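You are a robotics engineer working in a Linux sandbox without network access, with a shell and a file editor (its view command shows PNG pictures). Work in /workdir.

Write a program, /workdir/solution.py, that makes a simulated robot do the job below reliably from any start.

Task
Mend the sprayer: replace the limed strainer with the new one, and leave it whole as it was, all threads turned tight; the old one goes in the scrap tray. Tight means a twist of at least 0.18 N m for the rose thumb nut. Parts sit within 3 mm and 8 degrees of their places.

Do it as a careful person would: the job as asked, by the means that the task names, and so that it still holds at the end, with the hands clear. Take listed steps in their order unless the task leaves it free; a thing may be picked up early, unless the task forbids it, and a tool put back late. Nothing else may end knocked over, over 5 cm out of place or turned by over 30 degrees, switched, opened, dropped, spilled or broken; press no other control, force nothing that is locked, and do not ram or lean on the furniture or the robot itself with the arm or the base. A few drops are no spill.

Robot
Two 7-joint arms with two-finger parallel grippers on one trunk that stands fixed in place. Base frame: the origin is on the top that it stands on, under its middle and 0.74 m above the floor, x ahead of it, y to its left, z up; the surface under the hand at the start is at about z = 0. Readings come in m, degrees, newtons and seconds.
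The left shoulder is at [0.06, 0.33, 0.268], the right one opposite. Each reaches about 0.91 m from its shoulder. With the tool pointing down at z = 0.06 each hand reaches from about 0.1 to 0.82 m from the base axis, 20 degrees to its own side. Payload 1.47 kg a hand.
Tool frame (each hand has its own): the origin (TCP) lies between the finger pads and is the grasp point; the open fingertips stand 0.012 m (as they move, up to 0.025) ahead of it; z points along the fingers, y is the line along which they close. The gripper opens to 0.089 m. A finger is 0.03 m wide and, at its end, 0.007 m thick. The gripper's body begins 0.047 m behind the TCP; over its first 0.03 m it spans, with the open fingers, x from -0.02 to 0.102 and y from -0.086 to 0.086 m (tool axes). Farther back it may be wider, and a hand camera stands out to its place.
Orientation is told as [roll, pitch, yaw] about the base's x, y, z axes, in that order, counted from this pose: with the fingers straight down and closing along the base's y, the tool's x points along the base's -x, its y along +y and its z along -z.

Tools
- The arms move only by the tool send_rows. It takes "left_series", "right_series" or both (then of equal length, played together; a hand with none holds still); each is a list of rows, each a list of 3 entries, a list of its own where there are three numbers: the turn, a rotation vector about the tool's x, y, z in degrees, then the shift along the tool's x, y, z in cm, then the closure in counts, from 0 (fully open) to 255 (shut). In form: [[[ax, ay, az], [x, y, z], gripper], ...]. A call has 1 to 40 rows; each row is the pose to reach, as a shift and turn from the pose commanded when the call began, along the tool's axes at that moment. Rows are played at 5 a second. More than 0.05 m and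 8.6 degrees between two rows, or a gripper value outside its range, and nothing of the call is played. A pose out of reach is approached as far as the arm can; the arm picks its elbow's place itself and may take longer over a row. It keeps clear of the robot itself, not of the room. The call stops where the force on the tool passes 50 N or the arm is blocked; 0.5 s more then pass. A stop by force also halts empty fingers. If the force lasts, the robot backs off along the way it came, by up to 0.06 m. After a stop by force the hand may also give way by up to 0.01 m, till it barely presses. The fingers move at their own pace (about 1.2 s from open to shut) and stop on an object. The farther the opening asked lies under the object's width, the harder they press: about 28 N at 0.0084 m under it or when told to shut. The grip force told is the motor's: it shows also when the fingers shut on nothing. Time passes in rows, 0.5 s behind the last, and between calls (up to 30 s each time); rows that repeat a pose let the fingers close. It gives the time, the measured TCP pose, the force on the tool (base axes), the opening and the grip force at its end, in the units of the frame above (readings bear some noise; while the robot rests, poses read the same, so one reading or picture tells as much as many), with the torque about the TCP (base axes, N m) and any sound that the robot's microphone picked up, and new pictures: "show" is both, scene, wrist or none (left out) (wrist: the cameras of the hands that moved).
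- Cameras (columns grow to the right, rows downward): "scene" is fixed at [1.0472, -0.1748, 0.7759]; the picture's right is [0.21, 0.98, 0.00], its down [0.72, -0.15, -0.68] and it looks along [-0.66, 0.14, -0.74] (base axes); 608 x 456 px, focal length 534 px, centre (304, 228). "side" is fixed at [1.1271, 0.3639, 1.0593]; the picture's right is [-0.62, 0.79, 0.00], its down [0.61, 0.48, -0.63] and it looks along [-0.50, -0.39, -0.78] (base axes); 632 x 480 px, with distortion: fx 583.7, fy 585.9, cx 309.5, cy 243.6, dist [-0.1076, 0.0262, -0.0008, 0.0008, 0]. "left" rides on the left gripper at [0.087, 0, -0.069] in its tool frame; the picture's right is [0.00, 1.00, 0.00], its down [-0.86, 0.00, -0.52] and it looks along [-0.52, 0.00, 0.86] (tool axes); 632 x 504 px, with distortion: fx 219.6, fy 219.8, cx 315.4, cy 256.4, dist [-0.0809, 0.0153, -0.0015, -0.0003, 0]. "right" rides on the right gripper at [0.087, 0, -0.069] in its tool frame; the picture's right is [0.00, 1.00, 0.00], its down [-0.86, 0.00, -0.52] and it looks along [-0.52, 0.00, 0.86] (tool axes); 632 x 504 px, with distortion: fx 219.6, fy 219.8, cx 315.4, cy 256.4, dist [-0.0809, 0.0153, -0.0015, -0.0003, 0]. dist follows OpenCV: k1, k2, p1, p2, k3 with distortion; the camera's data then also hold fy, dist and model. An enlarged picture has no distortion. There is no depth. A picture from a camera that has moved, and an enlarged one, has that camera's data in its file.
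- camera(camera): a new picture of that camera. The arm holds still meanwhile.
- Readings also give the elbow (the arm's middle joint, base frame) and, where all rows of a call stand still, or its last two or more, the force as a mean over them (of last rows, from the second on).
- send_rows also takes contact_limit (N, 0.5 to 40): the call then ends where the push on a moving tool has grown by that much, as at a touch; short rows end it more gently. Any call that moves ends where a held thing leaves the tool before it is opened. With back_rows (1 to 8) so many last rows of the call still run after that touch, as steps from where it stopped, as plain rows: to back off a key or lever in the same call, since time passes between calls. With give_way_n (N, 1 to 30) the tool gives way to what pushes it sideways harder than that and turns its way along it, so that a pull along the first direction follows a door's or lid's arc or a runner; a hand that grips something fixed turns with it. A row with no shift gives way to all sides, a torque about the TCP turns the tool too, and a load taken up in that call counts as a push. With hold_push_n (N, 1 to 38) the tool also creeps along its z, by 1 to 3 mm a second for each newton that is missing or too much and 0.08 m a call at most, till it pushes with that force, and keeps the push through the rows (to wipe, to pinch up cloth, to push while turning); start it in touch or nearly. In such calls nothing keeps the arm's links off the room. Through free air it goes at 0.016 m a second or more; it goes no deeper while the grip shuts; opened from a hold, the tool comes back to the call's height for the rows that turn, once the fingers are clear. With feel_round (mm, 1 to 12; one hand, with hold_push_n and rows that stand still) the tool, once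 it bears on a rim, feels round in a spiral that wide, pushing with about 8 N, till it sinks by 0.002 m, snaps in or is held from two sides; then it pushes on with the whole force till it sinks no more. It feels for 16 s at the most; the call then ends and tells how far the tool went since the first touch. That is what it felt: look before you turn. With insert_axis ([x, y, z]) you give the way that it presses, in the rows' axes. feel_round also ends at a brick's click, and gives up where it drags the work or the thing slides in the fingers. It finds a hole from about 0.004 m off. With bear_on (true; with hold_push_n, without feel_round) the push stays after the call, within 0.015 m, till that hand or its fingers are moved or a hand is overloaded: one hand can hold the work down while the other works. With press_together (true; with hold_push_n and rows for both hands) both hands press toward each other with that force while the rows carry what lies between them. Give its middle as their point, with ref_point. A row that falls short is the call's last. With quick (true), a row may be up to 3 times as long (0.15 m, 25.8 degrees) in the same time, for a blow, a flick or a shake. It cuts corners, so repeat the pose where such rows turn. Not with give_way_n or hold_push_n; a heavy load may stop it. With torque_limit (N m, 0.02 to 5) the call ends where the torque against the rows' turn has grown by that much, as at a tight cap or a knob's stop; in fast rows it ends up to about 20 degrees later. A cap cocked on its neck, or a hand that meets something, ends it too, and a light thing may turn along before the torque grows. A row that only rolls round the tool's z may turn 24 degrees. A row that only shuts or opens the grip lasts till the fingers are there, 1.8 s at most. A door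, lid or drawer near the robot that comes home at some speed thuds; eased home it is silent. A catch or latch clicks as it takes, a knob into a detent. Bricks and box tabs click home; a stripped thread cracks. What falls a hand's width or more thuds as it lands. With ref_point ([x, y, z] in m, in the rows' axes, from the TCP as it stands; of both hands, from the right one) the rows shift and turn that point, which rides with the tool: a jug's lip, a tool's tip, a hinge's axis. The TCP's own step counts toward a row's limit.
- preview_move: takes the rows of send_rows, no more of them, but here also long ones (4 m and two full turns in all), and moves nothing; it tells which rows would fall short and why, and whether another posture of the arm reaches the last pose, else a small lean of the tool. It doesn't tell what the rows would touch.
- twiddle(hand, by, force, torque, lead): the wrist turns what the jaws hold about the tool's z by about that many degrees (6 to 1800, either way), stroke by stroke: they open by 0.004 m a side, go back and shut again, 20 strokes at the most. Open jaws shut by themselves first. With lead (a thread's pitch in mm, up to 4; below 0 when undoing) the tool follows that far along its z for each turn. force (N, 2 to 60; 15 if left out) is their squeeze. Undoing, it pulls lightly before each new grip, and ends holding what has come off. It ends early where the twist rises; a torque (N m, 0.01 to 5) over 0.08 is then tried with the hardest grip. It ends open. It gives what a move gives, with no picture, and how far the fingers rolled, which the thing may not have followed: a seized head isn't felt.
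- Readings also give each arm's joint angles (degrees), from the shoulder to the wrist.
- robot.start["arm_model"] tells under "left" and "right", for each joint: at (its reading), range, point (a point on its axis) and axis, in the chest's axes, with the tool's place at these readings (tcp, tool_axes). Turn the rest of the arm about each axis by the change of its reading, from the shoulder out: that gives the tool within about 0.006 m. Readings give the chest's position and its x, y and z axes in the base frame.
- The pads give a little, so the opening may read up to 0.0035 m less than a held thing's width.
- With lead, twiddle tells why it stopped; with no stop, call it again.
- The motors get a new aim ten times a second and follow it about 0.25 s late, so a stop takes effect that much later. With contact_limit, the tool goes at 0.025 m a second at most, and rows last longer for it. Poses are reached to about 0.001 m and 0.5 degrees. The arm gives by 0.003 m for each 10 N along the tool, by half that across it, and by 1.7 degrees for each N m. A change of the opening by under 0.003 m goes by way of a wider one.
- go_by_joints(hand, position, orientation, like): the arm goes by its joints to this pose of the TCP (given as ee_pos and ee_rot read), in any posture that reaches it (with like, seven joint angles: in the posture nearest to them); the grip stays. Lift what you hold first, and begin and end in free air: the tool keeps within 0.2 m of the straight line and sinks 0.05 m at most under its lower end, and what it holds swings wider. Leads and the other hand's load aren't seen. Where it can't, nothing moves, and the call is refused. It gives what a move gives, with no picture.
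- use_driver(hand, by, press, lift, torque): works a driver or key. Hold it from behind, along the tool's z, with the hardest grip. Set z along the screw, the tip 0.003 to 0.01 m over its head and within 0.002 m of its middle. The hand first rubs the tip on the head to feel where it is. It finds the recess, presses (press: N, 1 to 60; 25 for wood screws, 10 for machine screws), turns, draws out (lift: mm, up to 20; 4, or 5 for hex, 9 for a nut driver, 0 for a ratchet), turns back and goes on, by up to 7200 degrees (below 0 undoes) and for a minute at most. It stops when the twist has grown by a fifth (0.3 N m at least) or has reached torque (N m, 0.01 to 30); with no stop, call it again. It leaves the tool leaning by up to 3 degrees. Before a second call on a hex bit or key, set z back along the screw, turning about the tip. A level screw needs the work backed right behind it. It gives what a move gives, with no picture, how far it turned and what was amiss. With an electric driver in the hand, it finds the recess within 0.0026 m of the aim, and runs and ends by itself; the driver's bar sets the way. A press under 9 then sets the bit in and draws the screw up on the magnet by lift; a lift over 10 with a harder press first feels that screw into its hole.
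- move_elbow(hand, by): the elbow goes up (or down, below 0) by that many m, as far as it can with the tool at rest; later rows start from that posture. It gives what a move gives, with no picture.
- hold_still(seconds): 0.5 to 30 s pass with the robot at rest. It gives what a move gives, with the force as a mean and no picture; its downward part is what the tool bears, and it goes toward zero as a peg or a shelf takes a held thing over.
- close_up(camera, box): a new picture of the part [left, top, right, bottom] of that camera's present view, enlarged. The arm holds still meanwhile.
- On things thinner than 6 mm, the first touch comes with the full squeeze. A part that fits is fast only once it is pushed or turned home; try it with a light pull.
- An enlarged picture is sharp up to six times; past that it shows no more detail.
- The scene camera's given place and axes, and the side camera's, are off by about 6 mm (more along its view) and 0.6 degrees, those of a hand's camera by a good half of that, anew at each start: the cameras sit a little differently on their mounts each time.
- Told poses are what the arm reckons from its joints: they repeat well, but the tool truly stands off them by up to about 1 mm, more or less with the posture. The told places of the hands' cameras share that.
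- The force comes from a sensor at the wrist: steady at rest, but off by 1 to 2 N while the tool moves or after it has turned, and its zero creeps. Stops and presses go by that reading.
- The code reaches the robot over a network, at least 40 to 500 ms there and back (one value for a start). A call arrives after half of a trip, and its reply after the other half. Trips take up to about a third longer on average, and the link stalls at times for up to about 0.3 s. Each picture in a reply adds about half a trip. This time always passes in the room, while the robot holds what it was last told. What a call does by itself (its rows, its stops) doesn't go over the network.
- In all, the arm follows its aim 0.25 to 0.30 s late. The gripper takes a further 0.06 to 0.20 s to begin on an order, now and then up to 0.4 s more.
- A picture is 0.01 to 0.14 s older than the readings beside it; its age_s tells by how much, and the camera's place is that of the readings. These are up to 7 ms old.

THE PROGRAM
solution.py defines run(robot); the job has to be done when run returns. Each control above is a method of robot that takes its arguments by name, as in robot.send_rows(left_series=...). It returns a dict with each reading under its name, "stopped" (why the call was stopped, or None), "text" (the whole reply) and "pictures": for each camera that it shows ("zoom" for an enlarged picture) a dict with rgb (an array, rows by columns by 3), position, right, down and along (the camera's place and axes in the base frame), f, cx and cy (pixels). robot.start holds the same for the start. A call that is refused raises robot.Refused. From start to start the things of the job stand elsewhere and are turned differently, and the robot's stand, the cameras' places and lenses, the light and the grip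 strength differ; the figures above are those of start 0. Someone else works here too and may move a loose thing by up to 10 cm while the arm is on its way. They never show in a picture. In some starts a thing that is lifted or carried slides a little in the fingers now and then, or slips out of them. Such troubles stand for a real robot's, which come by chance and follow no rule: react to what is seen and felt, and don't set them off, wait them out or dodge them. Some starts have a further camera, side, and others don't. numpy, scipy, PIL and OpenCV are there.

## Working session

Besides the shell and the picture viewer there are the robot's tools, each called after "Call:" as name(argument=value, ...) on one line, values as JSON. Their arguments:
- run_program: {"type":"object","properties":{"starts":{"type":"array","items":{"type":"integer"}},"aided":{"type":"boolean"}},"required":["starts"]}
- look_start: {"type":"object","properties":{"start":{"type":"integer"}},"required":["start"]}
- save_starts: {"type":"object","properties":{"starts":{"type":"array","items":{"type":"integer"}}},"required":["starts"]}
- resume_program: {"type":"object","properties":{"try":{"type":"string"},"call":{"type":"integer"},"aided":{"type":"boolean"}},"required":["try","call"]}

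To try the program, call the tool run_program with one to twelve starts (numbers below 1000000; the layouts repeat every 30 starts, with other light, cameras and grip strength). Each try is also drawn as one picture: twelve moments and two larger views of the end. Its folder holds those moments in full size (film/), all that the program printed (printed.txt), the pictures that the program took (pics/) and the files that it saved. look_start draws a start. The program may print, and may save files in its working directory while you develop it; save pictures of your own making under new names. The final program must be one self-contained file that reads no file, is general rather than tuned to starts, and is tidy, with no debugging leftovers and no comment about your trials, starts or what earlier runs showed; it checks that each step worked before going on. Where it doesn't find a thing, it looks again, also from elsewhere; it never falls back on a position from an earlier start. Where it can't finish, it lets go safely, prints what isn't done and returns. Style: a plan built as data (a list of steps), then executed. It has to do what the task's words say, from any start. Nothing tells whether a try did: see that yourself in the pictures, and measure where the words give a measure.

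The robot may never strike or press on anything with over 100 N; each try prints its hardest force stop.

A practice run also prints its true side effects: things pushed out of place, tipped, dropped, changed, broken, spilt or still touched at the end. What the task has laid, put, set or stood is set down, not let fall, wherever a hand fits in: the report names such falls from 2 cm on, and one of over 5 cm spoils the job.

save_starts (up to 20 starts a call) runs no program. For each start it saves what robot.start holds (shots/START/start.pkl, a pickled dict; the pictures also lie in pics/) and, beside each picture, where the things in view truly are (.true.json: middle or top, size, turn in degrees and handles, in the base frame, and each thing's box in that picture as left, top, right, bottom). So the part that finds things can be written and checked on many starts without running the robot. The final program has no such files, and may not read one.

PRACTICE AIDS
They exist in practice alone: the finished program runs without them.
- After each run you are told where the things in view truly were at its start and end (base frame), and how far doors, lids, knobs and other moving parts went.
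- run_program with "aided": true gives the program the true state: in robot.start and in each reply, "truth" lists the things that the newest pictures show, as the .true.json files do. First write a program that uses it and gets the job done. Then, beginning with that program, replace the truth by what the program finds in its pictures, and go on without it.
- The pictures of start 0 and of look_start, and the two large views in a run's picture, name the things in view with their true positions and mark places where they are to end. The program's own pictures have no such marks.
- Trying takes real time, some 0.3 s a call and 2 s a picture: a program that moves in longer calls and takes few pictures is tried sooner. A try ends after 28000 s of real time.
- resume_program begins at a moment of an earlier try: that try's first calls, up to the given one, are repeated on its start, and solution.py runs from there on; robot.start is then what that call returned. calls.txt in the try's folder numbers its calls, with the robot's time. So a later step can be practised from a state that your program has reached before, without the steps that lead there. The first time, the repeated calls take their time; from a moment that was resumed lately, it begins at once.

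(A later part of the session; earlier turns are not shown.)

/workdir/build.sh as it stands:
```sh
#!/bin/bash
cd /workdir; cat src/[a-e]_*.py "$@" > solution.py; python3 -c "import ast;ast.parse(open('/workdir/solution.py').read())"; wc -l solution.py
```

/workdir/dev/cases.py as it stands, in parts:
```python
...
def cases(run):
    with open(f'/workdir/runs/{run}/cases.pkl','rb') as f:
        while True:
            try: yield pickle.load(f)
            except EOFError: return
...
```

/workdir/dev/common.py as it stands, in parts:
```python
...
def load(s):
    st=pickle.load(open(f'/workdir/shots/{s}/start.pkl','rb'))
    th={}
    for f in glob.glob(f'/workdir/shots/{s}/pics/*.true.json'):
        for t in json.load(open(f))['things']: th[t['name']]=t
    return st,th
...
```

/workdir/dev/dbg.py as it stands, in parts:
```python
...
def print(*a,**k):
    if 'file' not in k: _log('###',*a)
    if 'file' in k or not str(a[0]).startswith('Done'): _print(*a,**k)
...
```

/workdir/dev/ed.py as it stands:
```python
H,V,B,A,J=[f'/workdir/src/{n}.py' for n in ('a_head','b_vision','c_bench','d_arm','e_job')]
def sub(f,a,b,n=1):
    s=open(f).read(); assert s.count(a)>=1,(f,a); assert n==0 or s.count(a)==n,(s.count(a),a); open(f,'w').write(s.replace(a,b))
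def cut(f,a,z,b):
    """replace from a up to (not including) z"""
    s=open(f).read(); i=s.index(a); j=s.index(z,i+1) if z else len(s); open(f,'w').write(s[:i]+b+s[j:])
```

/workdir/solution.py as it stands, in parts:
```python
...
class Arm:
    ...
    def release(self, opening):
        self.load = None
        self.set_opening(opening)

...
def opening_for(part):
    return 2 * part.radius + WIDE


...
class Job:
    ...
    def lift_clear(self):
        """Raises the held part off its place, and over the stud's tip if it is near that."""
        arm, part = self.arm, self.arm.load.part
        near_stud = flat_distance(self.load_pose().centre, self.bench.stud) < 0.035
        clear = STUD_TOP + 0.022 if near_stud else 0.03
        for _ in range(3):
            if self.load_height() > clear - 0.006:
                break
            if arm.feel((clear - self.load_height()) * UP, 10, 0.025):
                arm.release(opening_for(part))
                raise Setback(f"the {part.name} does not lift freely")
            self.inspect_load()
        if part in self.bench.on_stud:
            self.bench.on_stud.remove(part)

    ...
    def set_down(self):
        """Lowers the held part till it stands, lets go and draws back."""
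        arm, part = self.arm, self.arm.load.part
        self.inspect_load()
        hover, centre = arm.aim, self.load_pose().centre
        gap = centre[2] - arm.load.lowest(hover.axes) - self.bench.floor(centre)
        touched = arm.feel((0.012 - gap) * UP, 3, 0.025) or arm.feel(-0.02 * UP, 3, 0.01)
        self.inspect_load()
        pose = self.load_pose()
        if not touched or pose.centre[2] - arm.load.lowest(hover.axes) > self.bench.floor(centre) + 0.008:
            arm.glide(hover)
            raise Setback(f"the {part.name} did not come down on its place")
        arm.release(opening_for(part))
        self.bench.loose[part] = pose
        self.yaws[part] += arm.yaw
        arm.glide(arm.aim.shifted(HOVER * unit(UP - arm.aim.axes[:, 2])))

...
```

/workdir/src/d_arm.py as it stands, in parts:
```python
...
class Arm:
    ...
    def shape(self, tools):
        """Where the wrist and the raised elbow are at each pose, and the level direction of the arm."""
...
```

```bash
cd /workdir && W=190 ./lg 024_start124 148 240 | grep -v "hold\|inspect_load" | head -90; ls runs/024_start124/pics | tr '\n' ' ' | cut -c1-1500
```

```text
[149 216.6] l 16 [.2477 .1365 .0834] [.0 -.4 -166.1] F [-.2 .0 .4] Mz .0 w .0304 .1
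[149 216.6] hover_for new strainer -> (.2553 14.0452 0 .0307 ) .0s
[151 217.8] fit_resting left new strainer -> Fit([.2458 .1409 .011 ] [0. 0. 1.] e=.53 c=.88) .1s
[152 218.8] l 1 [.2459 .141 .0835] [-.1 .1 -166.1] F [-.2 .0 .2] Mz .0 w .0304 .0
[153 222.0] l 13 contact=4 [.2458 .1409 .029] [-.2 .1 -166.1] F [-.2 .3 -.2] Mz .0 w .0304 .1
[154 223.3] l 1 [.2459 .1408 .0291] [-.2 .1 -166.1] F [.0 -.1 .1] Mz .0 w .0237 25.2
[155 225.3] l 7 contact=10 [.2458 .1403 .0594] [-.1 .1 -166.1] F [-.2 -.1 -.3] Mz .0 w .0237 25.5
[155 225.3] TRUTH {new strainer: ([.246 .14 .042] 0 -67.0)}
[156 226.4] TRUTH {new strainer: ([.246 .14 .041] 0 -67.0)}
[157 226.4] fit_held left new strainer -> Fit([.2461 .1403 .041 ] [ 0. -0. 1.] e=.44 c=.39) .3s
[159 229.8] l 12 [.2 .0494 .1697] [-.1 .1 179.1] F [.2 -.3 .3] Mz .0 w .0135 .0
[159 229.8] TRUTH {new strainer: ([.229 .264 .011] 180 -71.0)}
[159 229.8] ### Setback while trying to put the new strainer on the stud: the new strainer left the fingers.
[160 231.2] l 1 [.2008 .0499 .1697] [-.1 .1 179.0] F [.1 .0 -.1] Mz .0 w .0416 .1
[161 232.0] l 1 [.2008 .0499 .1697] [-.1 .1 179.0] F [.1 -.1 .1] Mz -.01 w .0416 .1
[163 233.1] fit_upright left new strainer -> Fit([.2132 .0403 .092 ] [0. 0. 1.] e=.19 c=.02) .1s
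[163 233.1] is_on_stud new strainer -> False [.2003 .0497 0. ] .1s
[167 233.1] fit_resting left new strainer -> Fit([.2287 .2628 .011 ] [0. 0. 1.] e=.54 c=.87) .1s
[169 237.2] l 14 [.2136 .2469 .1416] [.0 24.8 -111.7] F [-.2 .2 -.2] Mz -.02 w .0416 .1
[170 238.3] l move hand=left by=.3 [.2138 .2463 .1419] [-.1 24.7 -111.9] F [-.2 .0 -.1] Mz -.02 w .0416 .1 left hand out of reach approached as far as the arm can: row 1
[172 239.5] fit_resting left new strainer -> Fit([.2285 .2639 .011 ] [0. 0. 1.] e=.45 c=.96) .1s
[174 244.4] l 20 [.2475 .2563 .0789] [.1 -14.9 158.6] F [.0 .2 .2] Mz .01 w .0416 .0
[175 245.8] l move hand=left by=.3 [.2473 .2564 .0789] [-.1 -14.9 158.8] F [-.1 .1 .1] Mz .0 w .0416 .0 left hand out of reach approached as far as the arm can: row 1
[175 245.8] hover_for new strainer -> (1.4418 -21.4109 -15 .0417 ) .0s
[177 246.9] fit_resting left new strainer -> Fit([.2289 .2642 .011 ] [0. 0. 1.] e=.53 c=.89) .1s
[178 247.8] l 1 [.2474 .2564 .079] [.0 -14.9 158.7] F [.1 .1 .4] Mz .0 w .0416 .1
[179 250.8] l 12 contact=4 [.2359 .262 .0313] [.0 -14.9 158.8] F [.1 .2 .1] Mz .01 w .0416 .1
[180 252.2] l 1 [.236 .262 .0313] [.0 -14.9 158.8] F [.2 -.1 .1] Mz .0 w .0237 25.7
[181 254.1] l 7 contact=10 [.2357 .2615 .0608] [.0 -14.9 158.8] F [-.3 .1 -.2] Mz .0 w .0237 26.0
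[181 254.1] TRUTH {new strainer: ([.229 .264 .041] 180 -71.0)}
[183 255.3] fit_held left new strainer -> Fit([.2277 .2646 .0395] [-0. 0. 1.] e=.45 c=.74) .3s
[186 255.3] spot_tray -> True (.2648 -.2737 104.0) .7s
[188 259.6] l 11 [.2481 .1731 .0776] [-.1 -14.8 -154.3] F [-.1 .1 -.2] Mz .0 w .0237 25.6
[188 259.6] TRUTH {new strainer: ([.242 .17 .057] 180 -24.0)}
[190 260.8] fit_held left new strainer -> Fit([.2402 .1694 .0562] [-0. -0. 1.] e=.46 c=.80) .3s
[191 263.1] l 7 contact=3 [.2483 .1737 .0444] [-.2 -14.8 -154.3] F [-.1 .3 .1] Mz .01 w .0237 25.4
[191 263.1] TRUTH {new strainer: ([.242 .171 .024] 180 -24.0)}
[192 265.5] l 11 contact=3 [.2486 .1738 .031] [-.1 -14.8 -154.4] F [.1 .1 .4] Mz .0 w .0237 25.5 STOP9
[192 265.5] TRUTH {new strainer: ([.242 .171 .011] 180 -24.0)}
[194 266.6] fit_held left new strainer -> Fit([.2407 .1699 .0096] [-0. -0. 1.] e=.45 c=.76) .3s
[195 268.1] l 1 [.2485 .1738 .031] [-.1 -14.8 -153.9] F [-.2 .1 .0] Mz .01 w .0416 .1
[196 269.3] l 3 [.2542 .1764 .081] [.0 -14.7 -153.9] F [-.2 -.1 -.2] Mz -.01 w .0416 .0
[198 270.8] l 4 [.2414 .1702 .0784] [-.1 -.1 -146.5] F [.0 -.1 -.2] Mz .0 w .0416 .1
[198 270.8] hover_for new strainer -> (.2432 33.4731 0 .0417 ) .0s
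[200 272.0] fit_resting left new strainer -> Fit([.2418 .1704 .011 ] [0. 0. 1.] e=.53 c=.87) .1s
[201 272.9] l 1 [.2413 .1703 .0782] [-.1 -.2 -146.6] F [.0 -.1 -.1] Mz -.01 w .0416 .1
[202 275.9] l 12 contact=4 [.2418 .1702 .029] [-.1 -.2 -146.6] F [-.2 -.3 .2] Mz .0 w .0416 .1
[203 277.2] l 1 [.2418 .1702 .029] [-.1 -.2 -146.6] F [-.3 -.3 .2] Mz .01 w .0239 25.7
[203 277.2] TRUTH {new strainer: ([.242 .17 .011] 180 -23.0)}
[204 279.2] l 7 contact=10 [.2416 .17 .0592] [-.1 -.2 -146.6] F [.1 .0 -.2] Mz .0 w .0239 26.2
[204 279.2] TRUTH {new strainer: ([.242 .17 .041] 180 -23.0)}
[206 280.4] fit_held left new strainer -> Fit([.2422 .1702 .041 ] [ 0. -0. 1.] e=.44 c=.78) .3s
[208 284.0] l 13 [.1992 .0494 .1703] [-.1 -.3 -179.8] F [.1 -.2 .0] Mz .0 w .0239 26.3
[208 284.0] TRUTH {new strainer: ([.199 .049 .153] 180 -57.0)}
[209 284.8] l move hand=left by=.3 [.1992 .05 .1703] [-.1 -.3 -179.7] F [.4 .0 -.1] Mz .0 w .0239 25.6 left hand out of reach approached as far as the arm can: row 1
[209 284.8] TRUTH {new strainer: ([.199 .05 .152] 180 -57.0)}
[210 286.0] TRUTH {new strainer: ([.2 .05 .152] 180 -57.0)}
[211 286.0] fit_held left new strainer -> Fit([.1997 .0498 .1523] [ 0. -0. 1.] e=.45 c=.32) .3s
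[212 287.1] l 1 [.2001 .0503 .1621] [.0 -.3 -179.7] F [.2 .1 .2] Mz -.01 w .0239 26.1
[212 287.1] TRUTH {new strainer: ([.2 .05 .144] 180 -57.0)}
[213 292.5] l 24 contact=4 [.1995 .0498 .1098] [-.1 -.3 -179.7] F [-.3 .2 .7] Mz .0 w .0239 25.6 STOP24
[213 292.5] TRUTH {new strainer: ([.2 .05 .092] 180 -57.0)}
[213 292.5] slide_on -> True .0s
[214 293.7] l 1 [.1995 .0498 .1097] [-.1 -.3 -179.7] F [-.1 -.2 -.1] Mz .0 w .0421 .1
[215 294.9] l 3 [.1998 .0509 .1681] [.1 -.2 -179.7] F [.0 -.1 .0] Mz .0 w .0421 .1
[217 296.0] fit_upright left new strainer -> Fit([.1998 .0493 .092 ] [0. 0. 1.] e=.45 c=.73) .1s
[217 296.0] is_on_stud new strainer -> True [.2003 .0497 0. ] .1s
[217 296.0] ### Done: put the new strainer on the stud.
[219 298.9] l 10 [.3212 .0897 .0809] [-.2 .0 -102.5] F [-.4 .3 .2] Mz .0 w .0741 .1
[220 299.8] l move hand=left by=.3 [.3207 .0897 .0809] [-.1 .1 -102.7] F [-.2 .2 .0] Mz .01 w .0741 .0 left hand out of reach approached as far as the arm can: row 1
[220 299.8] hover_for rose -> (.2152 77.3431 0 .075 ) .0s
[222 300.9] fit_resting left rose -> Fit([.3204 .0899 .0166] [0. 0. 1.] e=.48 c=.91) .1s
[223 301.8] l 1 [.3208 .0897 .0809] [-.1 .1 -102.7] F [-.3 .3 .1] Mz .01 w .0741 .1
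[224 304.8] l 12 contact=4 [.32 .0894 .0306] [.0 -.2 -102.7] F [.0 .2 .1] Mz .0 w .0741 .0
[225 306.2] l 1 [.32 .0894 .0307] [.0 -.2 -102.7] F [.0 -.1 .5] Mz .0 w .0567 26.7
[226 308.1] l 7 contact=10 [.3201 .0895 .0604] [.0 -.2 -102.7] F [.0 .0 -.9] Mz .0 w .0567 26.6
[228 309.3] fit_held left rose -> Fit([.3204 .0894 .0448] [0. 0. 1.] e=.45 c=.93) .2s
[230 312.8] l 13 [.1992 .05 .1726] [.3 .1 -123.3] F [.4 -.6 -.9] Mz -.01 w .0567 26.2
[231 313.9] l move hand=left by=.3 [.1995 .0497 .1726] [.3 .1 -123.2] F [-.3 .1 -.9] Mz .01 w .0567 26.4 left hand out of reach approached as far as the arm can: row 1
[233 315.0] fit_held left rose -> Fit([.1997 .0494 .1573] [-.01 0. 1. ] e=.46 c=.92) .2s
[234 316.1] l 1 [.2003 .0501 .1648] [.3 .0 -123.2] F [.0 -.1 -1.0] Mz .0 w .0567 25.8
[235 322.0] l 26 contact=4 [.2001 .0497 .106] [.3 .0 -123.2] F [-.3 .0 .6] Mz .0 w .0567 26.8 STOP26
[235 322.0] slide_on -> True .0s
[236 323.2] l 1 [.2001 .0497 .1059] [.3 .0 -123.3] F [.0 .3 -.1] Mz .0 w .0744 .2
[237 324.5] l 4 [.2003 .0505 .1679] [.3 .0 -123.2] F [.2 .1 -.4] Mz .0 w .0744 .1
[239 325.7] fit_upright left rose -> Fit([.2002 .0502 .0916] [0. 0. 1.] e=.46 c=.93) .1s
[239 325.7] fit_upright left stud -> Fit([.2001 .0499 .115 ] [0. 0. 1.] e=.45 c=.98) .0s
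[239 325.7] is_on_stud rose -> True [.2002 .0498 0. ] .1s
[239 325.7] ### Done: put the rose back.
000_left.json 000_left.png 000_right.json 000_right.png 000_scene.json 000_scene.png 000_side.json 000_side.png 001_zoom.json 001_zoom.png 002_zoom.json 002_zoom.png 021_zoom.json 021_zoom.png 022_left.json 022_left.png 027_zoom.json 027_zoom.png 033_zoom.json 033_zoom.png 034_left.json 034_left.png 040_zoom.json 040_zoom.png 045_zoom.json 045_zoom.png 098_zoom.json 098_zoom.png 099_left.json 099_left.png 100_scene.json 100_scene.png 101_side.json 101_side.png 107_zoom.json 107_zoom.png 111_zoom.json 111_zoom.png 116_zoom.json 116_zoom.png 121_zoom.json 121_zoom.png 129_zoom.json 129_zoom.png 130_left.json 130_left.png 131_scene.json 131_scene.png 132_side.json 132_side.png 137_zoom.json 137_zoom.png 142_zoom.json 142_zoom.png 146_zoom.json 146_zoom.png 151_zoom.json 151_zoom.png 159_zoom.json 159_zoom.png 164_left.json 164_left.png 165_zoom.json 165_zoom.png 170_zoom.json 170_zoom.png 174_zoom.json 174_zoom.png 175_left.json 175_left.png 180_zoom.json 180_zoom.png 186_zoom.json 186_zoom.png 193_zoom.json 193_zoom.png 194_left.json 194_left.png 195_scene.json 195_scene.png 196_side.json 196_side.png 197_zoom.json 197_zoom.png 202_zoom.json 202_zoom.png 208_zoom.json 208_zoom.png 214_zoom.json 214_zoom.png 215_left.json 215_left.png 216_scene.json 216_scene.png 217_side.json 217_side.png 221_zoom.json 221_zoom.png 225_zoom.json 225_zoom.png 232_zoom.json 232_zoom.png 238_zoom.json 238_zoom.png 244_zoom.json 244_zoom.png 250_zoom.json 250_zoom.png 256_zoom.json 256_zoom.png 262
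```

```bash
cd /workdir && python3 - <<'E'
import pickle,cv2,numpy as np
f=open('runs/024_start124/cases.pkl','rb'); ims=[]
while True:
    try: c=pickle.load(f)
    except EOFError: break
    if c['n'] in (151,200,217,239) and c['args'][1][1]!='stud':
        im=cv2.imdecode(c['args'][0][2]['rgb'],1)[...,::-1]; print(c['n'],im.shape)
        h,w=im.shape[:2]; s=min(h,w)//(3 if c['n']!=239 else 2)
        ims.append(cv2.resize(im[h//2-s:h//2+s,w//2-s:w//2+s],(450,450),interpolation=cv2.INTER_CUBIC))
cv2.imwrite('/tmp/flip_cmp.png',np.vstack([np.hstack(ims[:2]),np.hstack(ims[2:4])]))
E
ls *.png dev/*.png /tmp/*leaf* 2>/dev/null | head -20
```

```text
151 (504, 632, 3)
200 (504, 632, 3)
217 (504, 632, 3)
239 (504, 632, 3)
```

View /tmp/flip_cmp.png

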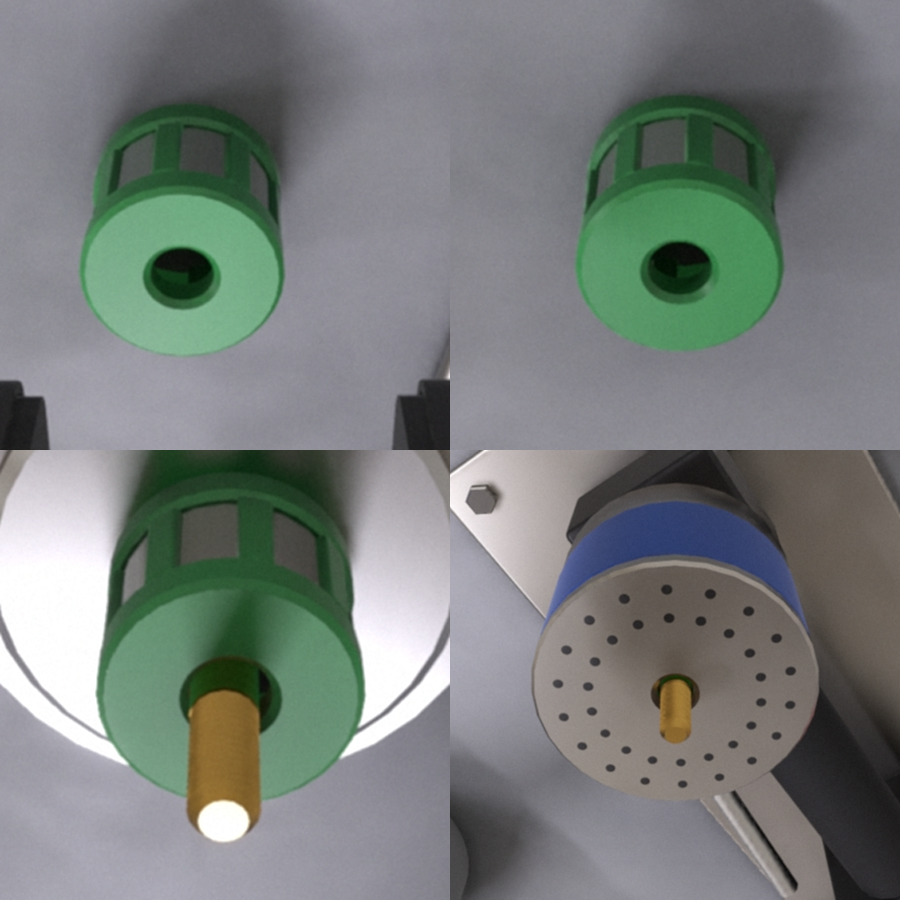

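```bash
cd /workdir && ./build.sh && grep -n "truth\|open(\|pickle\|dbg" solution.py; grep -n "#" solution.py | cut -c1-150; python3 -m pyflakes solution.py 2>/dev/null
```

```text
1921 solution.py
28:# ------------------------------------------------------------------ the things
37:    bands: tuple            # depths of the edges that run round its wall
38:    rings: tuple            # (radius, depth) of the circles on its two faces
39:    seat: float = 0.0       # height of its underside when it rests on the stud
40:    bite: float = 0.0       # depth to which the fingertips reach
41:    two_way: bool = False   # whether both of its ends are alike
75:NUT_DOWN = ROSE_TOP + 0.0011     # under this height the nut counts as resting on the rose
106:# Balls (x, y, z, radius) that cover the robot's leaning mast and its foot.
110:# Hue range; least saturation where a surface glances and where it faces the camera; greatest saturation.
133:# ------------------------------------------------------------------- geometry
221:# --------------------------------------------------------------------- seeing
421:    # Glare can bleach a top face, so one of the rankings asks for little colour.
634:# ------------------------------------------------------------------ the bench
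636:WALL = 0.54     # from the stud to the wall that runs behind the sprayer's bolted-down jig
669:    stud: np.ndarray = None         # the point on the bench under the stud
670:    handle: float = None            # yaw of the sprayer's handle
735:# ------------------------------------------------------------------- the arms
818:        self.aim = self.tool            # the pose that is commanded
819:        self.opening = FULL_OPENING     # the opening that is commanded
824:    # readings
862:    # the arm's shape
942:    # rows
991:    # simple moves
1024:    # longer ways
1115:# -------------------------------------------------------------------- the job
1118:FIRM, LIGHT = 0.0095, 0.0045     # how far the opening asked lies under a part's width
1119:WIDE, NARROW = 0.018, 0.007      # and how far over it, to go round the part
1121:BY_FEEL = 0.05                   # leeway for the fingers round the stud, where they go by feel
1178:        self.rolls = (-ROLL_LIMIT, ROLL_LIMIT)      # how far the hand can roll over the stud
1179:        self.stud_tilt = 0                          # how it has to lean to reach far down the stud
1180:        self.stud_yaw = 0                           # its yaw when it took the rose off
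1181:        self.yaws = defaultdict(float)              # how far each part has turned, less the hand's yaw if held
1182:        self.setbacks = 0                           # in the present step
1194:    # looking
1306:    # getting ready
1400:    # taking
1531:    # holding
1550:    # setting down
1674:    # putting together
1742:    # turning the nut
1810:            # The twist that is read drifts as the hand rolls, so only an early stop counts.
1841:    # ending
1871:# ------------------------------------------------------------------- the plan
```

Call:
run_program(starts=[20,21,22,23,24,25,26,27,28,29])

```text
start 20: the program ran to its end; ended at 487 s after 294 calls; force stops 0; side effects: none; picture: runs/025_start20/film.png
truly, at the start (base frame, m): new strainer middle [0.196, 0.257, 0.011], turned 110.0 degrees; spray rose middle [0.2, 0.15, 0.092], turned -180.0 degrees; rose thumb nut middle [0.2, 0.15, 0.116], turned -180.0 degrees; gun scrap top [0.063, -0.142, 0.004], turned -123.0 degrees; leaflet middle [0.483, 0.205, 0.133], turned -85.0 degrees
truly, at the end (base frame, m): new strainer middle [0.201, 0.15, 0.092], turned 5.0 degrees; spray rose middle [0.2, 0.151, 0.092], turned -180.0 degrees; rose thumb nut middle [0.2, 0.15, 0.116], turned 73.0 degrees; limed strainer middle [0.068, -0.144, 0.015], turned 115.0 degrees; gun scrap top [0.063, -0.142, 0.004], turned -123.0 degrees; leaflet middle [0.483, 0.205, 0.133], turned -85.0 degrees; scrap tray middle [0.063, -0.142, 0.014], turned -123.0 degrees
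Done: find the things on the bench.
Done: bring a hand over the sprayer.
Done: measure the sprayer.
Done: undo the thumb nut and lay it aside.
Done: lift the rose off and lay it aside.
Done: put the limed strainer in the scrap tray.
Done: put the new strainer on the stud.
Done: put the rose back.
Done: put the thumb nut back.
Done: run the thumb nut down its thread.
The thumb nut is down on the rose, turned to 0.33 N m.
Done: turn the thumb nut tight.
Done: take the hand clear.

start 21: the program ran to its end; ended at 510 s after 291 calls; force stops 0; side effects: none; picture: runs/025_start21/film.png
truly, at the start (base frame, m): new strainer middle [0.68, -0.029, 0.011], turned -138.0 degrees; spray rose middle [0.6, 0.05, 0.092], turned 90.0 degrees; rose thumb nut middle [0.6, 0.05, 0.116], turned 90.0 degrees; gun scrap top [0.33, 0.029, 0.004], turned -176.0 degrees; scrap tray middle [0.33, 0.029, 0.014], turned -176.0 degrees; leaflet middle [0.685, -0.226, 0.133], turned 176.0 degrees
truly, at the end (base frame, m): new strainer middle [0.601, 0.051, 0.092], turned -124.0 degrees; spray rose middle [0.6, 0.051, 0.092], turned 92.0 degrees; rose thumb nut middle [0.6, 0.05, 0.116], turned -20.0 degrees; limed strainer middle [0.327, 0.03, 0.015], turned 113.0 degrees; gun scrap top [0.33, 0.029, 0.004], turned -176.0 degrees; leaflet middle [0.685, -0.226, 0.133], turned 176.0 degrees; scrap tray middle [0.33, 0.029, 0.014], turned -176.0 degrees
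Done: find the things on the bench.
Done: bring a hand over the sprayer.
Done: measure the sprayer.
Done: undo the thumb nut and lay it aside.
Done: lift the rose off and lay it aside.
Done: put the limed strainer in the scrap tray.
Done: put the new strainer on the stud.
Done: put the rose back.
Done: put the thumb nut back.
Done: run the thumb nut down its thread.
The thumb nut is down on the rose, turned to 0.27 N m.
Done: turn the thumb nut tight.
Done: take the hand clear.

start 22: the program ran to its end; ended at 437 s after 245 calls; force stops 0; side effects: none; picture: runs/025_start22/film.png
truly, at the start (base frame, m): new strainer middle [0.404, -0.046, 0.011], turned 177.0 degrees; spray rose middle [0.5, -0.05, 0.092], turned -90.0 degrees; rose thumb nut middle [0.5, -0.05, 0.116], turned -90.0 degrees; gun scrap top [0.794, -0.01, 0.004], turned 3.0 degrees; leaflet middle [0.563, 0.288, 0.133], turned 1.0 degrees
truly, at the end (base frame, m): new strainer middle [0.5, -0.05, 0.092], turned 177.0 degrees; spray rose middle [0.5, -0.05, 0.092], turned -90.0 degrees; rose thumb nut middle [0.5, -0.05, 0.116], turned 166.0 degrees; limed strainer middle [0.777, -0.012, 0.015], turned 127.0 degrees; gun scrap top [0.795, -0.01, 0.004], turned 3.0 degrees; leaflet middle [0.563, 0.288, 0.133], turned 1.0 degrees; scrap tray middle [0.795, -0.01, 0.014], turned 3.0 degrees
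Done: find the things on the bench.
Done: bring a hand over the sprayer.
Done: measure the sprayer.
Done: undo the thumb nut and lay it aside.
Done: lift the rose off and lay it aside.
Done: put the limed strainer in the scrap tray.
Done: put the new strainer on the stud.
Done: put the rose back.
Done: put the thumb nut back.
Done: run the thumb nut down its thread.
The thumb nut is down on the rose, turned to 0.27 N m.
Done: turn the thumb nut tight.
Done: take the hand clear.

start 23: the program ran to its end; ended at 452 s after 274 calls; force stops 0; side effects: none; picture: runs/025_start23/film.png
truly, at the start (base frame, m): new strainer middle [0.219, 0.063, 0.011], turned 4.0 degrees; spray rose middle [0.25, -0.1, 0.092], turned -180.0 degrees; rose thumb nut middle [0.25, -0.1, 0.116], turned -180.0 degrees; gun scrap top [0.227, -0.394, 0.004], turned -65.0 degrees; leaflet middle [0.522, -0.203, 0.133], turned -80.0 degrees; scrap tray middle [0.227, -0.394, 0.014], turned -65.0 degrees
truly, at the end (base frame, m): new strainer middle [0.251, -0.099, 0.092], turned -11.0 degrees; spray rose middle [0.249, -0.1, 0.092], turned -180.0 degrees; rose thumb nut middle [0.25, -0.1, 0.116], turned 55.0 degrees; limed strainer middle [0.232, -0.393, 0.015], turned 13.0 degrees; gun scrap top [0.227, -0.394, 0.004], turned -65.0 degrees; leaflet middle [0.522, -0.203, 0.133], turned -80.0 degrees; scrap tray middle [0.227, -0.394, 0.014], turned -65.0 degrees
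Done: find the things on the bench.
Done: bring a hand over the sprayer.
Done: measure the sprayer.
Done: undo the thumb nut and lay it aside.
Done: lift the rose off and lay it aside.
Done: put the limed strainer in the scrap tray.
Done: put the new strainer on the stud.
Done: put the rose back.
Done: put the thumb nut back.
Done: run the thumb nut down its thread.
The thumb nut is down on the rose, turned to 0.27 N m.
Done: turn the thumb nut tight.
Done: take the hand clear.

start 24: the program ran to its end; ended at 474 s after 283 calls; force stops 0; side effects: none; picture: runs/025_start24/film.png
truly, at the start (base frame, m): new strainer middle [0.354, -0.055, 0.011], turned -68.0 degrees; spray rose middle [0.5, -0.05, 0.092], turned -90.0 degrees; rose thumb nut middle [0.5, -0.05, 0.116], turned -90.0 degrees; gun scrap top [0.752, -0.158, 0.004], turned -36.0 degrees; leaflet middle [0.546, 0.162, 0.133], turned 3.0 degrees
truly, at the end (base frame, m): new strainer middle [0.5, -0.049, 0.092], turned -83.0 degrees; spray rose middle [0.5, -0.05, 0.092], turned -90.0 degrees; rose thumb nut middle [0.5, -0.05, 0.116], turned 179.0 degrees; limed strainer middle [0.749, -0.153, 0.015], turned 162.0 degrees; gun scrap top [0.752, -0.158, 0.004], turned -36.0 degrees; leaflet middle [0.546, 0.162, 0.133], turned 3.0 degrees; scrap tray middle [0.752, -0.158, 0.014], turned -36.0 degrees
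Done: find the things on the bench.
Done: bring a hand over the sprayer.
Done: measure the sprayer.
Done: undo the thumb nut and lay it aside.
Done: lift the rose off and lay it aside.
Done: put the limed strainer in the scrap tray.
Done: put the new strainer on the stud.
Done: put the rose back.
Setback while trying to put the thumb nut back: the fingers did not get hold of the thumb nut.
Done: put the thumb nut back.
Done: run the thumb nut down its thread.
The thumb nut is down on the rose, turned to 0.30 N m.
Done: turn the thumb nut tight.
Done: take the hand clear.

start 25: the program ran to its end; ended at 513 s after 302 calls; force stops 0; side effects: none; picture: runs/025_start25/film.png
truly, at the start (base frame, m): new strainer middle [0.26, 0.04, 0.011], turned -132.0 degrees; spray rose middle [0.4, -0.05, 0.092], turned -90.0 degrees; rose thumb nut middle [0.4, -0.05, 0.116], turned -90.0 degrees; gun scrap top [0.714, -0.137, 0.004], turned 4.0 degrees; leaflet middle [0.539, 0.255, 0.133], turned -15.0 degrees
truly, at the end (base frame, m): new strainer middle [0.4, -0.049, 0.092], turned -146.0 degrees; spray rose middle [0.399, -0.05, 0.092], turned 56.0 degrees; rose thumb nut middle [0.4, -0.05, 0.116], turned 170.0 degrees; limed strainer middle [0.712, -0.134, 0.015], turned -163.0 degrees; gun scrap top [0.714, -0.137, 0.004], turned 4.0 degrees; leaflet middle [0.539, 0.255, 0.133], turned -15.0 degrees
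Done: find the things on the bench.
Done: bring a hand over the sprayer.
Done: measure the sprayer.
Done: undo the thumb nut and lay it aside.
Done: lift the rose off and lay it aside.
Done: put the limed strainer in the scrap tray.
Done: put the new strainer on the stud.
Setback while trying to put the rose back: the rose left the fingers.
Done: put the rose back.
Setback while trying to put the thumb nut back: the thumb nut left the fingers.
Done: put the thumb nut back.
Done: run the thumb nut down its thread.
The thumb nut is down on the rose, turned to 0.26 N m.
Done: turn the thumb nut tight.
Done: take the hand clear.

start 26: the program ran to its end; ended at 499 s after 300 calls; force stops 0; side effects: none; picture: runs/025_start26/film.png
truly, at the start (base frame, m): new strainer middle [0.766, 0.045, 0.011], turned -108.0 degrees; spray rose middle [0.6, 0.05, 0.092], turned 90.0 degrees; rose thumb nut middle [0.6, 0.05, 0.116], turned 90.0 degrees; gun scrap top [0.295, 0.043, 0.004], turned -172.0 degrees; scrap tray middle [0.295, 0.043, 0.014], turned -172.0 degrees; leaflet middle [0.603, -0.192, 0.133], turned 168.0 degrees
truly, at the end (base frame, m): new strainer middle [0.601, 0.05, 0.092], turned -133.0 degrees; spray rose middle [0.6, 0.051, 0.092], turned 91.0 degrees; rose thumb nut middle [0.6, 0.05, 0.116], turned -20.0 degrees; limed strainer middle [0.295, 0.045, 0.015], turned 67.0 degrees; gun scrap top [0.295, 0.043, 0.004], turned -172.0 degrees; leaflet middle [0.603, -0.192, 0.133], turned 168.0 degrees; scrap tray middle [0.295, 0.043, 0.014], turned -172.0 degrees
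Done: find the things on the bench.
Done: bring a hand over the sprayer.
Done: measure the sprayer.
Done: undo the thumb nut and lay it aside.
Done: lift the rose off and lay it aside.
Done: put the limed strainer in the scrap tray.
Setback while trying to put the new strainer on the stud: the new strainer left the fingers.
Done: put the new strainer on the stud.
Done: put the rose back.
Done: put the thumb nut back.
Done: run the thumb nut down its thread.
The thumb nut is down on the rose, turned to 0.32 N m.
Done: turn the thumb nut tight.
Done: take the hand clear.

start 27: the program ran to its end; ended at 474 s after 297 calls; force stops 0; side effects: none; picture: runs/025_start27/film.png
truly, at the start (base frame, m): new strainer middle [0.218, -0.071, 0.011], turned 167.0 degrees; spray rose middle [0.25, -0.2, 0.092], turned -180.0 degrees; rose thumb nut middle [0.25, -0.2, 0.116], turned -180.0 degrees; gun scrap top [0.167, -0.542, 0.004], turned -91.0 degrees; leaflet middle [0.455, -0.279, 0.133], turned -79.0 degrees; scrap tray middle [0.167, -0.542, 0.014], turned -91.0 degrees
truly, at the end (base frame, m): new strainer middle [0.25, -0.199, 0.092], turned 137.0 degrees; spray rose middle [0.25, -0.2, 0.092], turned 15.0 degrees; rose thumb nut middle [0.25, -0.2, 0.116], turned 75.0 degrees; limed strainer middle [0.172, -0.543, 0.015], turned 91.0 degrees; gun scrap top [0.167, -0.543, 0.004], turned -91.0 degrees; leaflet middle [0.455, -0.279, 0.133], turned -79.0 degrees
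Done: find the things on the bench.
Done: bring a hand over the sprayer.
Done: measure the sprayer.
Done: undo the thumb nut and lay it aside.
Setback while trying to lift the rose off and lay it aside: the rose left the fingers.
Done: lift the rose off and lay it aside.
Done: put the limed strainer in the scrap tray.
Done: put the new strainer on the stud.
Setback while trying to put the rose back: the rose left the fingers.
Done: put the rose back.
Done: put the thumb nut back.
Done: run the thumb nut down its thread.
The thumb nut is down on the rose, turned to 0.30 N m.
Done: turn the thumb nut tight.
Done: take the hand clear.

start 28: the program ran to its end; ended at 558 s after 320 calls; force stops 0; side effects: none; picture: runs/025_start28/film.png
truly, at the start (base frame, m): new strainer middle [0.842, 0.006, 0.011], turned 20.0 degrees; spray rose middle [0.6, 0.05, 0.092], turned 90.0 degrees; rose thumb nut middle [0.6, 0.05, 0.116], turned 90.0 degrees; gun scrap top [0.257, 0.072, 0.004], turned 170.0 degrees; leaflet middle [0.633, -0.207, 0.133], turned 174.0 degrees; scrap tray middle [0.257, 0.072, 0.014], turned 170.0 degrees
truly, at the end (base frame, m): new strainer middle [0.6, 0.049, 0.092], turned -39.0 degrees; spray rose middle [0.599, 0.05, 0.092], turned 90.0 degrees; rose thumb nut middle [0.6, 0.05, 0.116], turned -29.0 degrees; limed strainer middle [0.256, 0.079, 0.015], turned 126.0 degrees; gun scrap top [0.257, 0.072, 0.004], turned 170.0 degrees; leaflet middle [0.633, -0.207, 0.133], turned 174.0 degrees; scrap tray middle [0.257, 0.072, 0.014], turned 170.0 degrees
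Done: find the things on the bench.
Done: bring a hand over the sprayer.
Done: measure the sprayer.
Setback while trying to undo the thumb nut and lay it aside: the thumb nut left the fingers.
Done: undo the thumb nut and lay it aside.
Done: lift the rose off and lay it aside.
Done: put the limed strainer in the scrap tray.
Done: put the new strainer on the stud.
Done: put the rose back.
Done: put the thumb nut back.
Done: run the thumb nut down its thread.
The thumb nut is down on the rose, turned to 0.26 N m.
Done: turn the thumb nut tight.
Done: take the hand clear.

start 29: the program ran to its end; ended at 529 s after 394 calls; force stops 0; side effects: none; picture: runs/025_start29/film.png
truly, at the start (base frame, m): new strainer middle [0.691, 0.237, 0.011], turned -39.0 degrees; spray rose middle [0.6, 0.05, 0.092], turned 90.0 degrees; rose thumb nut middle [0.6, 0.05, 0.116], turned 90.0 degrees; gun scrap top [0.289, 0.106, 0.004], turned -154.0 degrees; leaflet middle [0.5, -0.138, 0.133], turned -178.0 degrees; scrap tray middle [0.289, 0.106, 0.014], turned -154.0 degrees
truly, at the end (base frame, m): new strainer middle [0.601, 0.05, 0.092], turned -54.0 degrees; spray rose middle [0.6, 0.05, 0.092], turned -130.0 degrees; rose thumb nut middle [0.6, 0.05, 0.116], turned -69.0 degrees; limed strainer middle [0.29, 0.101, 0.015], turned 110.0 degrees; gun scrap top [0.289, 0.106, 0.004], turned -154.0 degrees; leaflet middle [0.5, -0.138, 0.133], turned -178.0 degrees; scrap tray middle [0.289, 0.106, 0.014], turned -154.0 degrees
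Done: find the things on the bench.
Done: bring a hand over the sprayer.
Done: measure the sprayer.
Setback while trying to undo the thumb nut and lay it aside: the thumb nut left the fingers.
Setback while trying to undo the thumb nut and lay it aside: the thumb nut left the fingers.
Setback while trying to undo the thumb nut and lay it aside: the thumb nut left the fingers.
Done: undo the thumb nut and lay it aside.
Setback while trying to lift the rose off and lay it aside: the rose left the fingers.
Setback while trying to lift the rose off and lay it aside: the rose left the fingers.
Done: lift the rose off and lay it aside.
Done: put the limed strainer in the scrap tray.
Done: put the new strainer on the stud.
Done: put the rose back.
Done: put the thumb nut back.
Done: run the thumb nut down its thread.
The thumb nut is down on the rose, turned to 0.27 N m.
Done: turn the thumb nut tight.
Done: take the hand clear.
```

View /workdir/runs/025_start29/film.png

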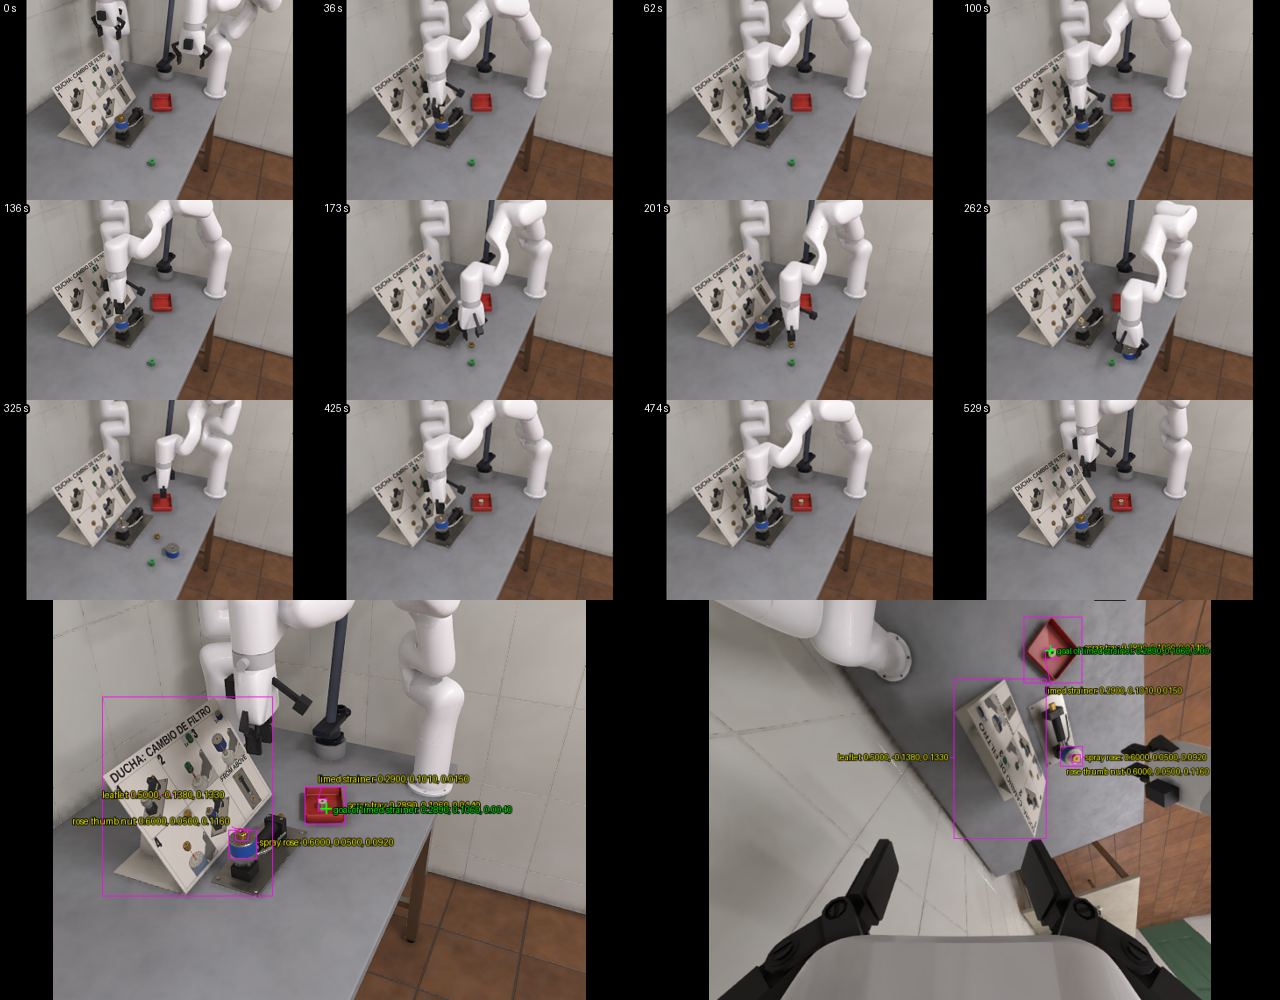

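```bash
cd /workdir && cp solution.py dev/solution_025.py && for r in runs/0[12]*_start*; do [ -f $r/log.txt ] && grep -q "the rose left" $r/log.txt && { echo "== $r"; n=$(grep -m1 "the rose left" $r/log.txt | cut -d' ' -f1 | tr -d '['); W=175 ./lg $(basename $r) $((n-5)) $((n+1)) | grep -v "fit_\|inspect\|###" | cut -c1-175 | tail -5; }; done 2>/dev/null | tail -48
```

```text
== runs/012_start19
[105 192.3] spot_tray -> True (.2678 -.3575 165.0) 1.9s
[107 199.9] l 7 [.1367 .0737 .0773] [.1 .3 -118.3] F [.4 -.3 -.2] Mz .0 w .0468 .0 stopped in row 7 (left hand): the held thing left the tool; the commanded pose is now the me
[107 199.9] TRUTH {spray rose: ([.121 .046 .017] 0 -126.0)}
[108 201.5] l 1 [.1367 .0736 .0774] [.1 .3 -118.3] F [.4 -.3 -.1] Mz .0 w .0749 .1
== runs/014_start31
[94 175.2] l 14 contact=4 [.5991 .0496 .1058] [.1 .0 -72.3] F [.2 .4 .3] Mz .01 w .074 .0
[95 176.9] l 1 [.5994 .0496 .1057] [.1 .0 -72.3] F [.4 .3 .8] Mz -.01 w .0576 27.6
[96 180.1] l 14 contact=10 [.5985 .0499 .1555] [.0 .1 -72.3] F [-.3 .5 -.6] Mz .01 w .0468 .1 stopped in row 13 (left hand): the held thing left the tool; the commanded pose i
[96 180.1] TRUTH {spray rose: ([.6 .049 .092] 0 95.0)}
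[97 181.5] l 1 [.5988 .0496 .1569] [.1 .0 -72.3] F [.3 -.3 -.2] Mz .0 w .074 .0
== runs/014_start34
[96 153.5] l 1 [.2 .05 .1053] [.0 -.1 -108.4] F [.1 .4 .4] Mz -.01 w .0576 27.8
[96 153.5] TRUTH {spray rose: ([.2 .05 .092] 0 180.0)}
[97 157.1] l 14 contact=10 [.2002 .0505 .1721] [.1 -.1 -108.4] F [-.2 -.2 -.1] Mz .0 w .0467 .0 stopped in row 14 (left hand): the held thing left the tool; the commanded pose
[97 157.1] TRUTH {spray rose: ([.2 .049 .092] 0 168.0)}
[98 158.6] l 1 [.2002 .0505 .1721] [.1 -.1 -108.4] F [-.1 -.1 -.1] Mz .0 w .0739 .0
== runs/022_start75
[197 302.1] TRUTH {spray rose: ([.479 .211 .047] 0 91.0)}
[198 303.4] l hold [.4804 .2108 .0606] [.2 .0 164.2] F [-.1 .0 -1.1] Mz .0 w .0577 26.2
[201 306.4] l 16 [.525 .1629 .1314] [.2 .0 162.6] F [-.1 -.9 -.2] Mz -.01 w .0476 .0 stopped in row 9 (left hand): the held thing left the tool; the commanded pose is now the 
[201 306.4] TRUTH {spray rose: ([.51 .232 .017] 0 80.0)}
[202 307.8] l 1 [.5245 .1646 .1305] [.1 -.1 162.7] F [.3 -.3 -.3] Mz .0 w .0745 .0
== runs/022_start76
[175 324.4] r 12 contact=4 [.4997 -.21 .0304] [.0 .0 -164.9] F [.2 .0 -.2] Mz .0 w .0744 .1
[176 326.1] r 1 [.4999 -.2104 .0305] [.0 .0 -164.9] F [.2 -.1 .4] Mz .01 w .0573 27.5
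[177 328.4] r 7 contact=10 [.5001 -.2101 .0604] [.0 .0 -164.9] F [-.1 -.2 .0] Mz -.01 w .0462 .0
[177 328.4] TRUTH {spray rose: ([.494 -.204 .017] 0 -109.0)}
[178 330.2] r 1 [.5 -.2101 .0602] [.0 .0 -164.9] F [-.4 .0 -.1] Mz .0 w .0744 .1
== runs/022_start77
[159 249.6] l 14 contact=4 [.2475 .1772 .1054] [.1 -.1 155.6] F [-.1 .4 .0] Mz -.01 w .0745 .2
[160 251.1] l 1 [.2475 .1772 .1055] [.1 .0 155.6] F [.1 .3 .4] Mz -.02 w .058 27.7
[161 254.8] l 14 contact=10 [.2472 .1771 .1709] [.1 -.1 155.6] F [.0 -.5 -.1] Mz .0 w .0464 .0 stopped in row 14 (left hand): the held thing left the tool; the commanded pose 
[161 254.8] TRUTH {spray rose: ([.248 .177 .092] 0 137.0)}
[162 256.1] l 1 [.2472 .1771 .171] [.1 -.1 155.6] F [.0 -.4 -.1] Mz .01 w .0745 .0
== runs/024_start100
[179 279.9] TRUTH {spray rose: ([.5 .211 .026] 0 109.0)}
[180 281.1] l hold [.4997 .2116 .06] [-.2 .0 -60.1] F [-.1 -.2 -.9] Mz .0 w .0569 27.1
[182 283.4] l 5 contact=10 [.5004 .2111 .082] [-.1 .0 -60.1] F [-.1 .3 .2] Mz .0 w .0464 .1
[182 283.4] TRUTH {spray rose: ([.5 .211 .017] 0 109.0)}
[183 284.7] l 1 [.5002 .2111 .0818] [-.1 .0 -60.1] F [.0 .4 .1] Mz .0 w .0745 .0
== runs/024_start97
[180 331.7] TRUTH {spray rose: ([.48 .212 .047] 0 101.0)}
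[181 333.2] l hold [.4802 .2109 .0602] [.1 .0 -60.9] F [.2 -.1 -.9] Mz .0 w .0577 27.9
[184 337.9] l 16 [.5632 .1108 .1509] [-.2 -.2 -68.3] F [.0 -1.2 .0] Mz -.01 w .0466 .0 stopped in row 13 (left hand): the held thing left the tool; the commanded pose is now t
[184 337.9] TRUTH {spray rose: ([.563 .157 .017] 0 100.0) rose thumb nut: ([.613 .201 .008] 0 17.0)}
[185 339.7] l 1 [.5631 .1122 .1504] [-.2 .0 -68.1] F [.3 -.2 .1] Mz -.01 w .074 .0
```

```bash
cd /workdir && python3 - <<'E'
exec(open('dev/ed.py').read())
sub(J,'''        self.yaws[part] += arm.yaw
''','')
sub(J,'arm.release(opening_for(part))','self.release()',4)
sub(J,'''    # setting down
''','''    def release(self):
        """Opens the fingers that held a part, and records how that was left turned."""
        part = self.arm.load.part
        self.yaws[part] += self.arm.yaw
        self.arm.release(opening_for(part))

    # setting down
''')
E
awk 'length>120' src/*.py; ./build.sh; diff dev/solution_025.py solution.py
```

```text
1926 solution.py
1514c1514
<                 arm.release(opening_for(part))
---
>                 self.release()
1549a1550,1555
>     def release(self):
>         """Opens the fingers that held a part, and records how that was left turned."""
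>         part = self.arm.load.part
>         self.yaws[part] += self.arm.yaw
>         self.arm.release(opening_for(part))
> 
1628c1634
<         arm.release(opening_for(part))
---
>         self.release()
1630d1635
<         self.yaws[part] += arm.yaw
1735c1740
<         arm.release(opening_for(part))
---
>         self.release()
1853c1858
<         arm.release(opening_for(part))
---
>         self.release()
```

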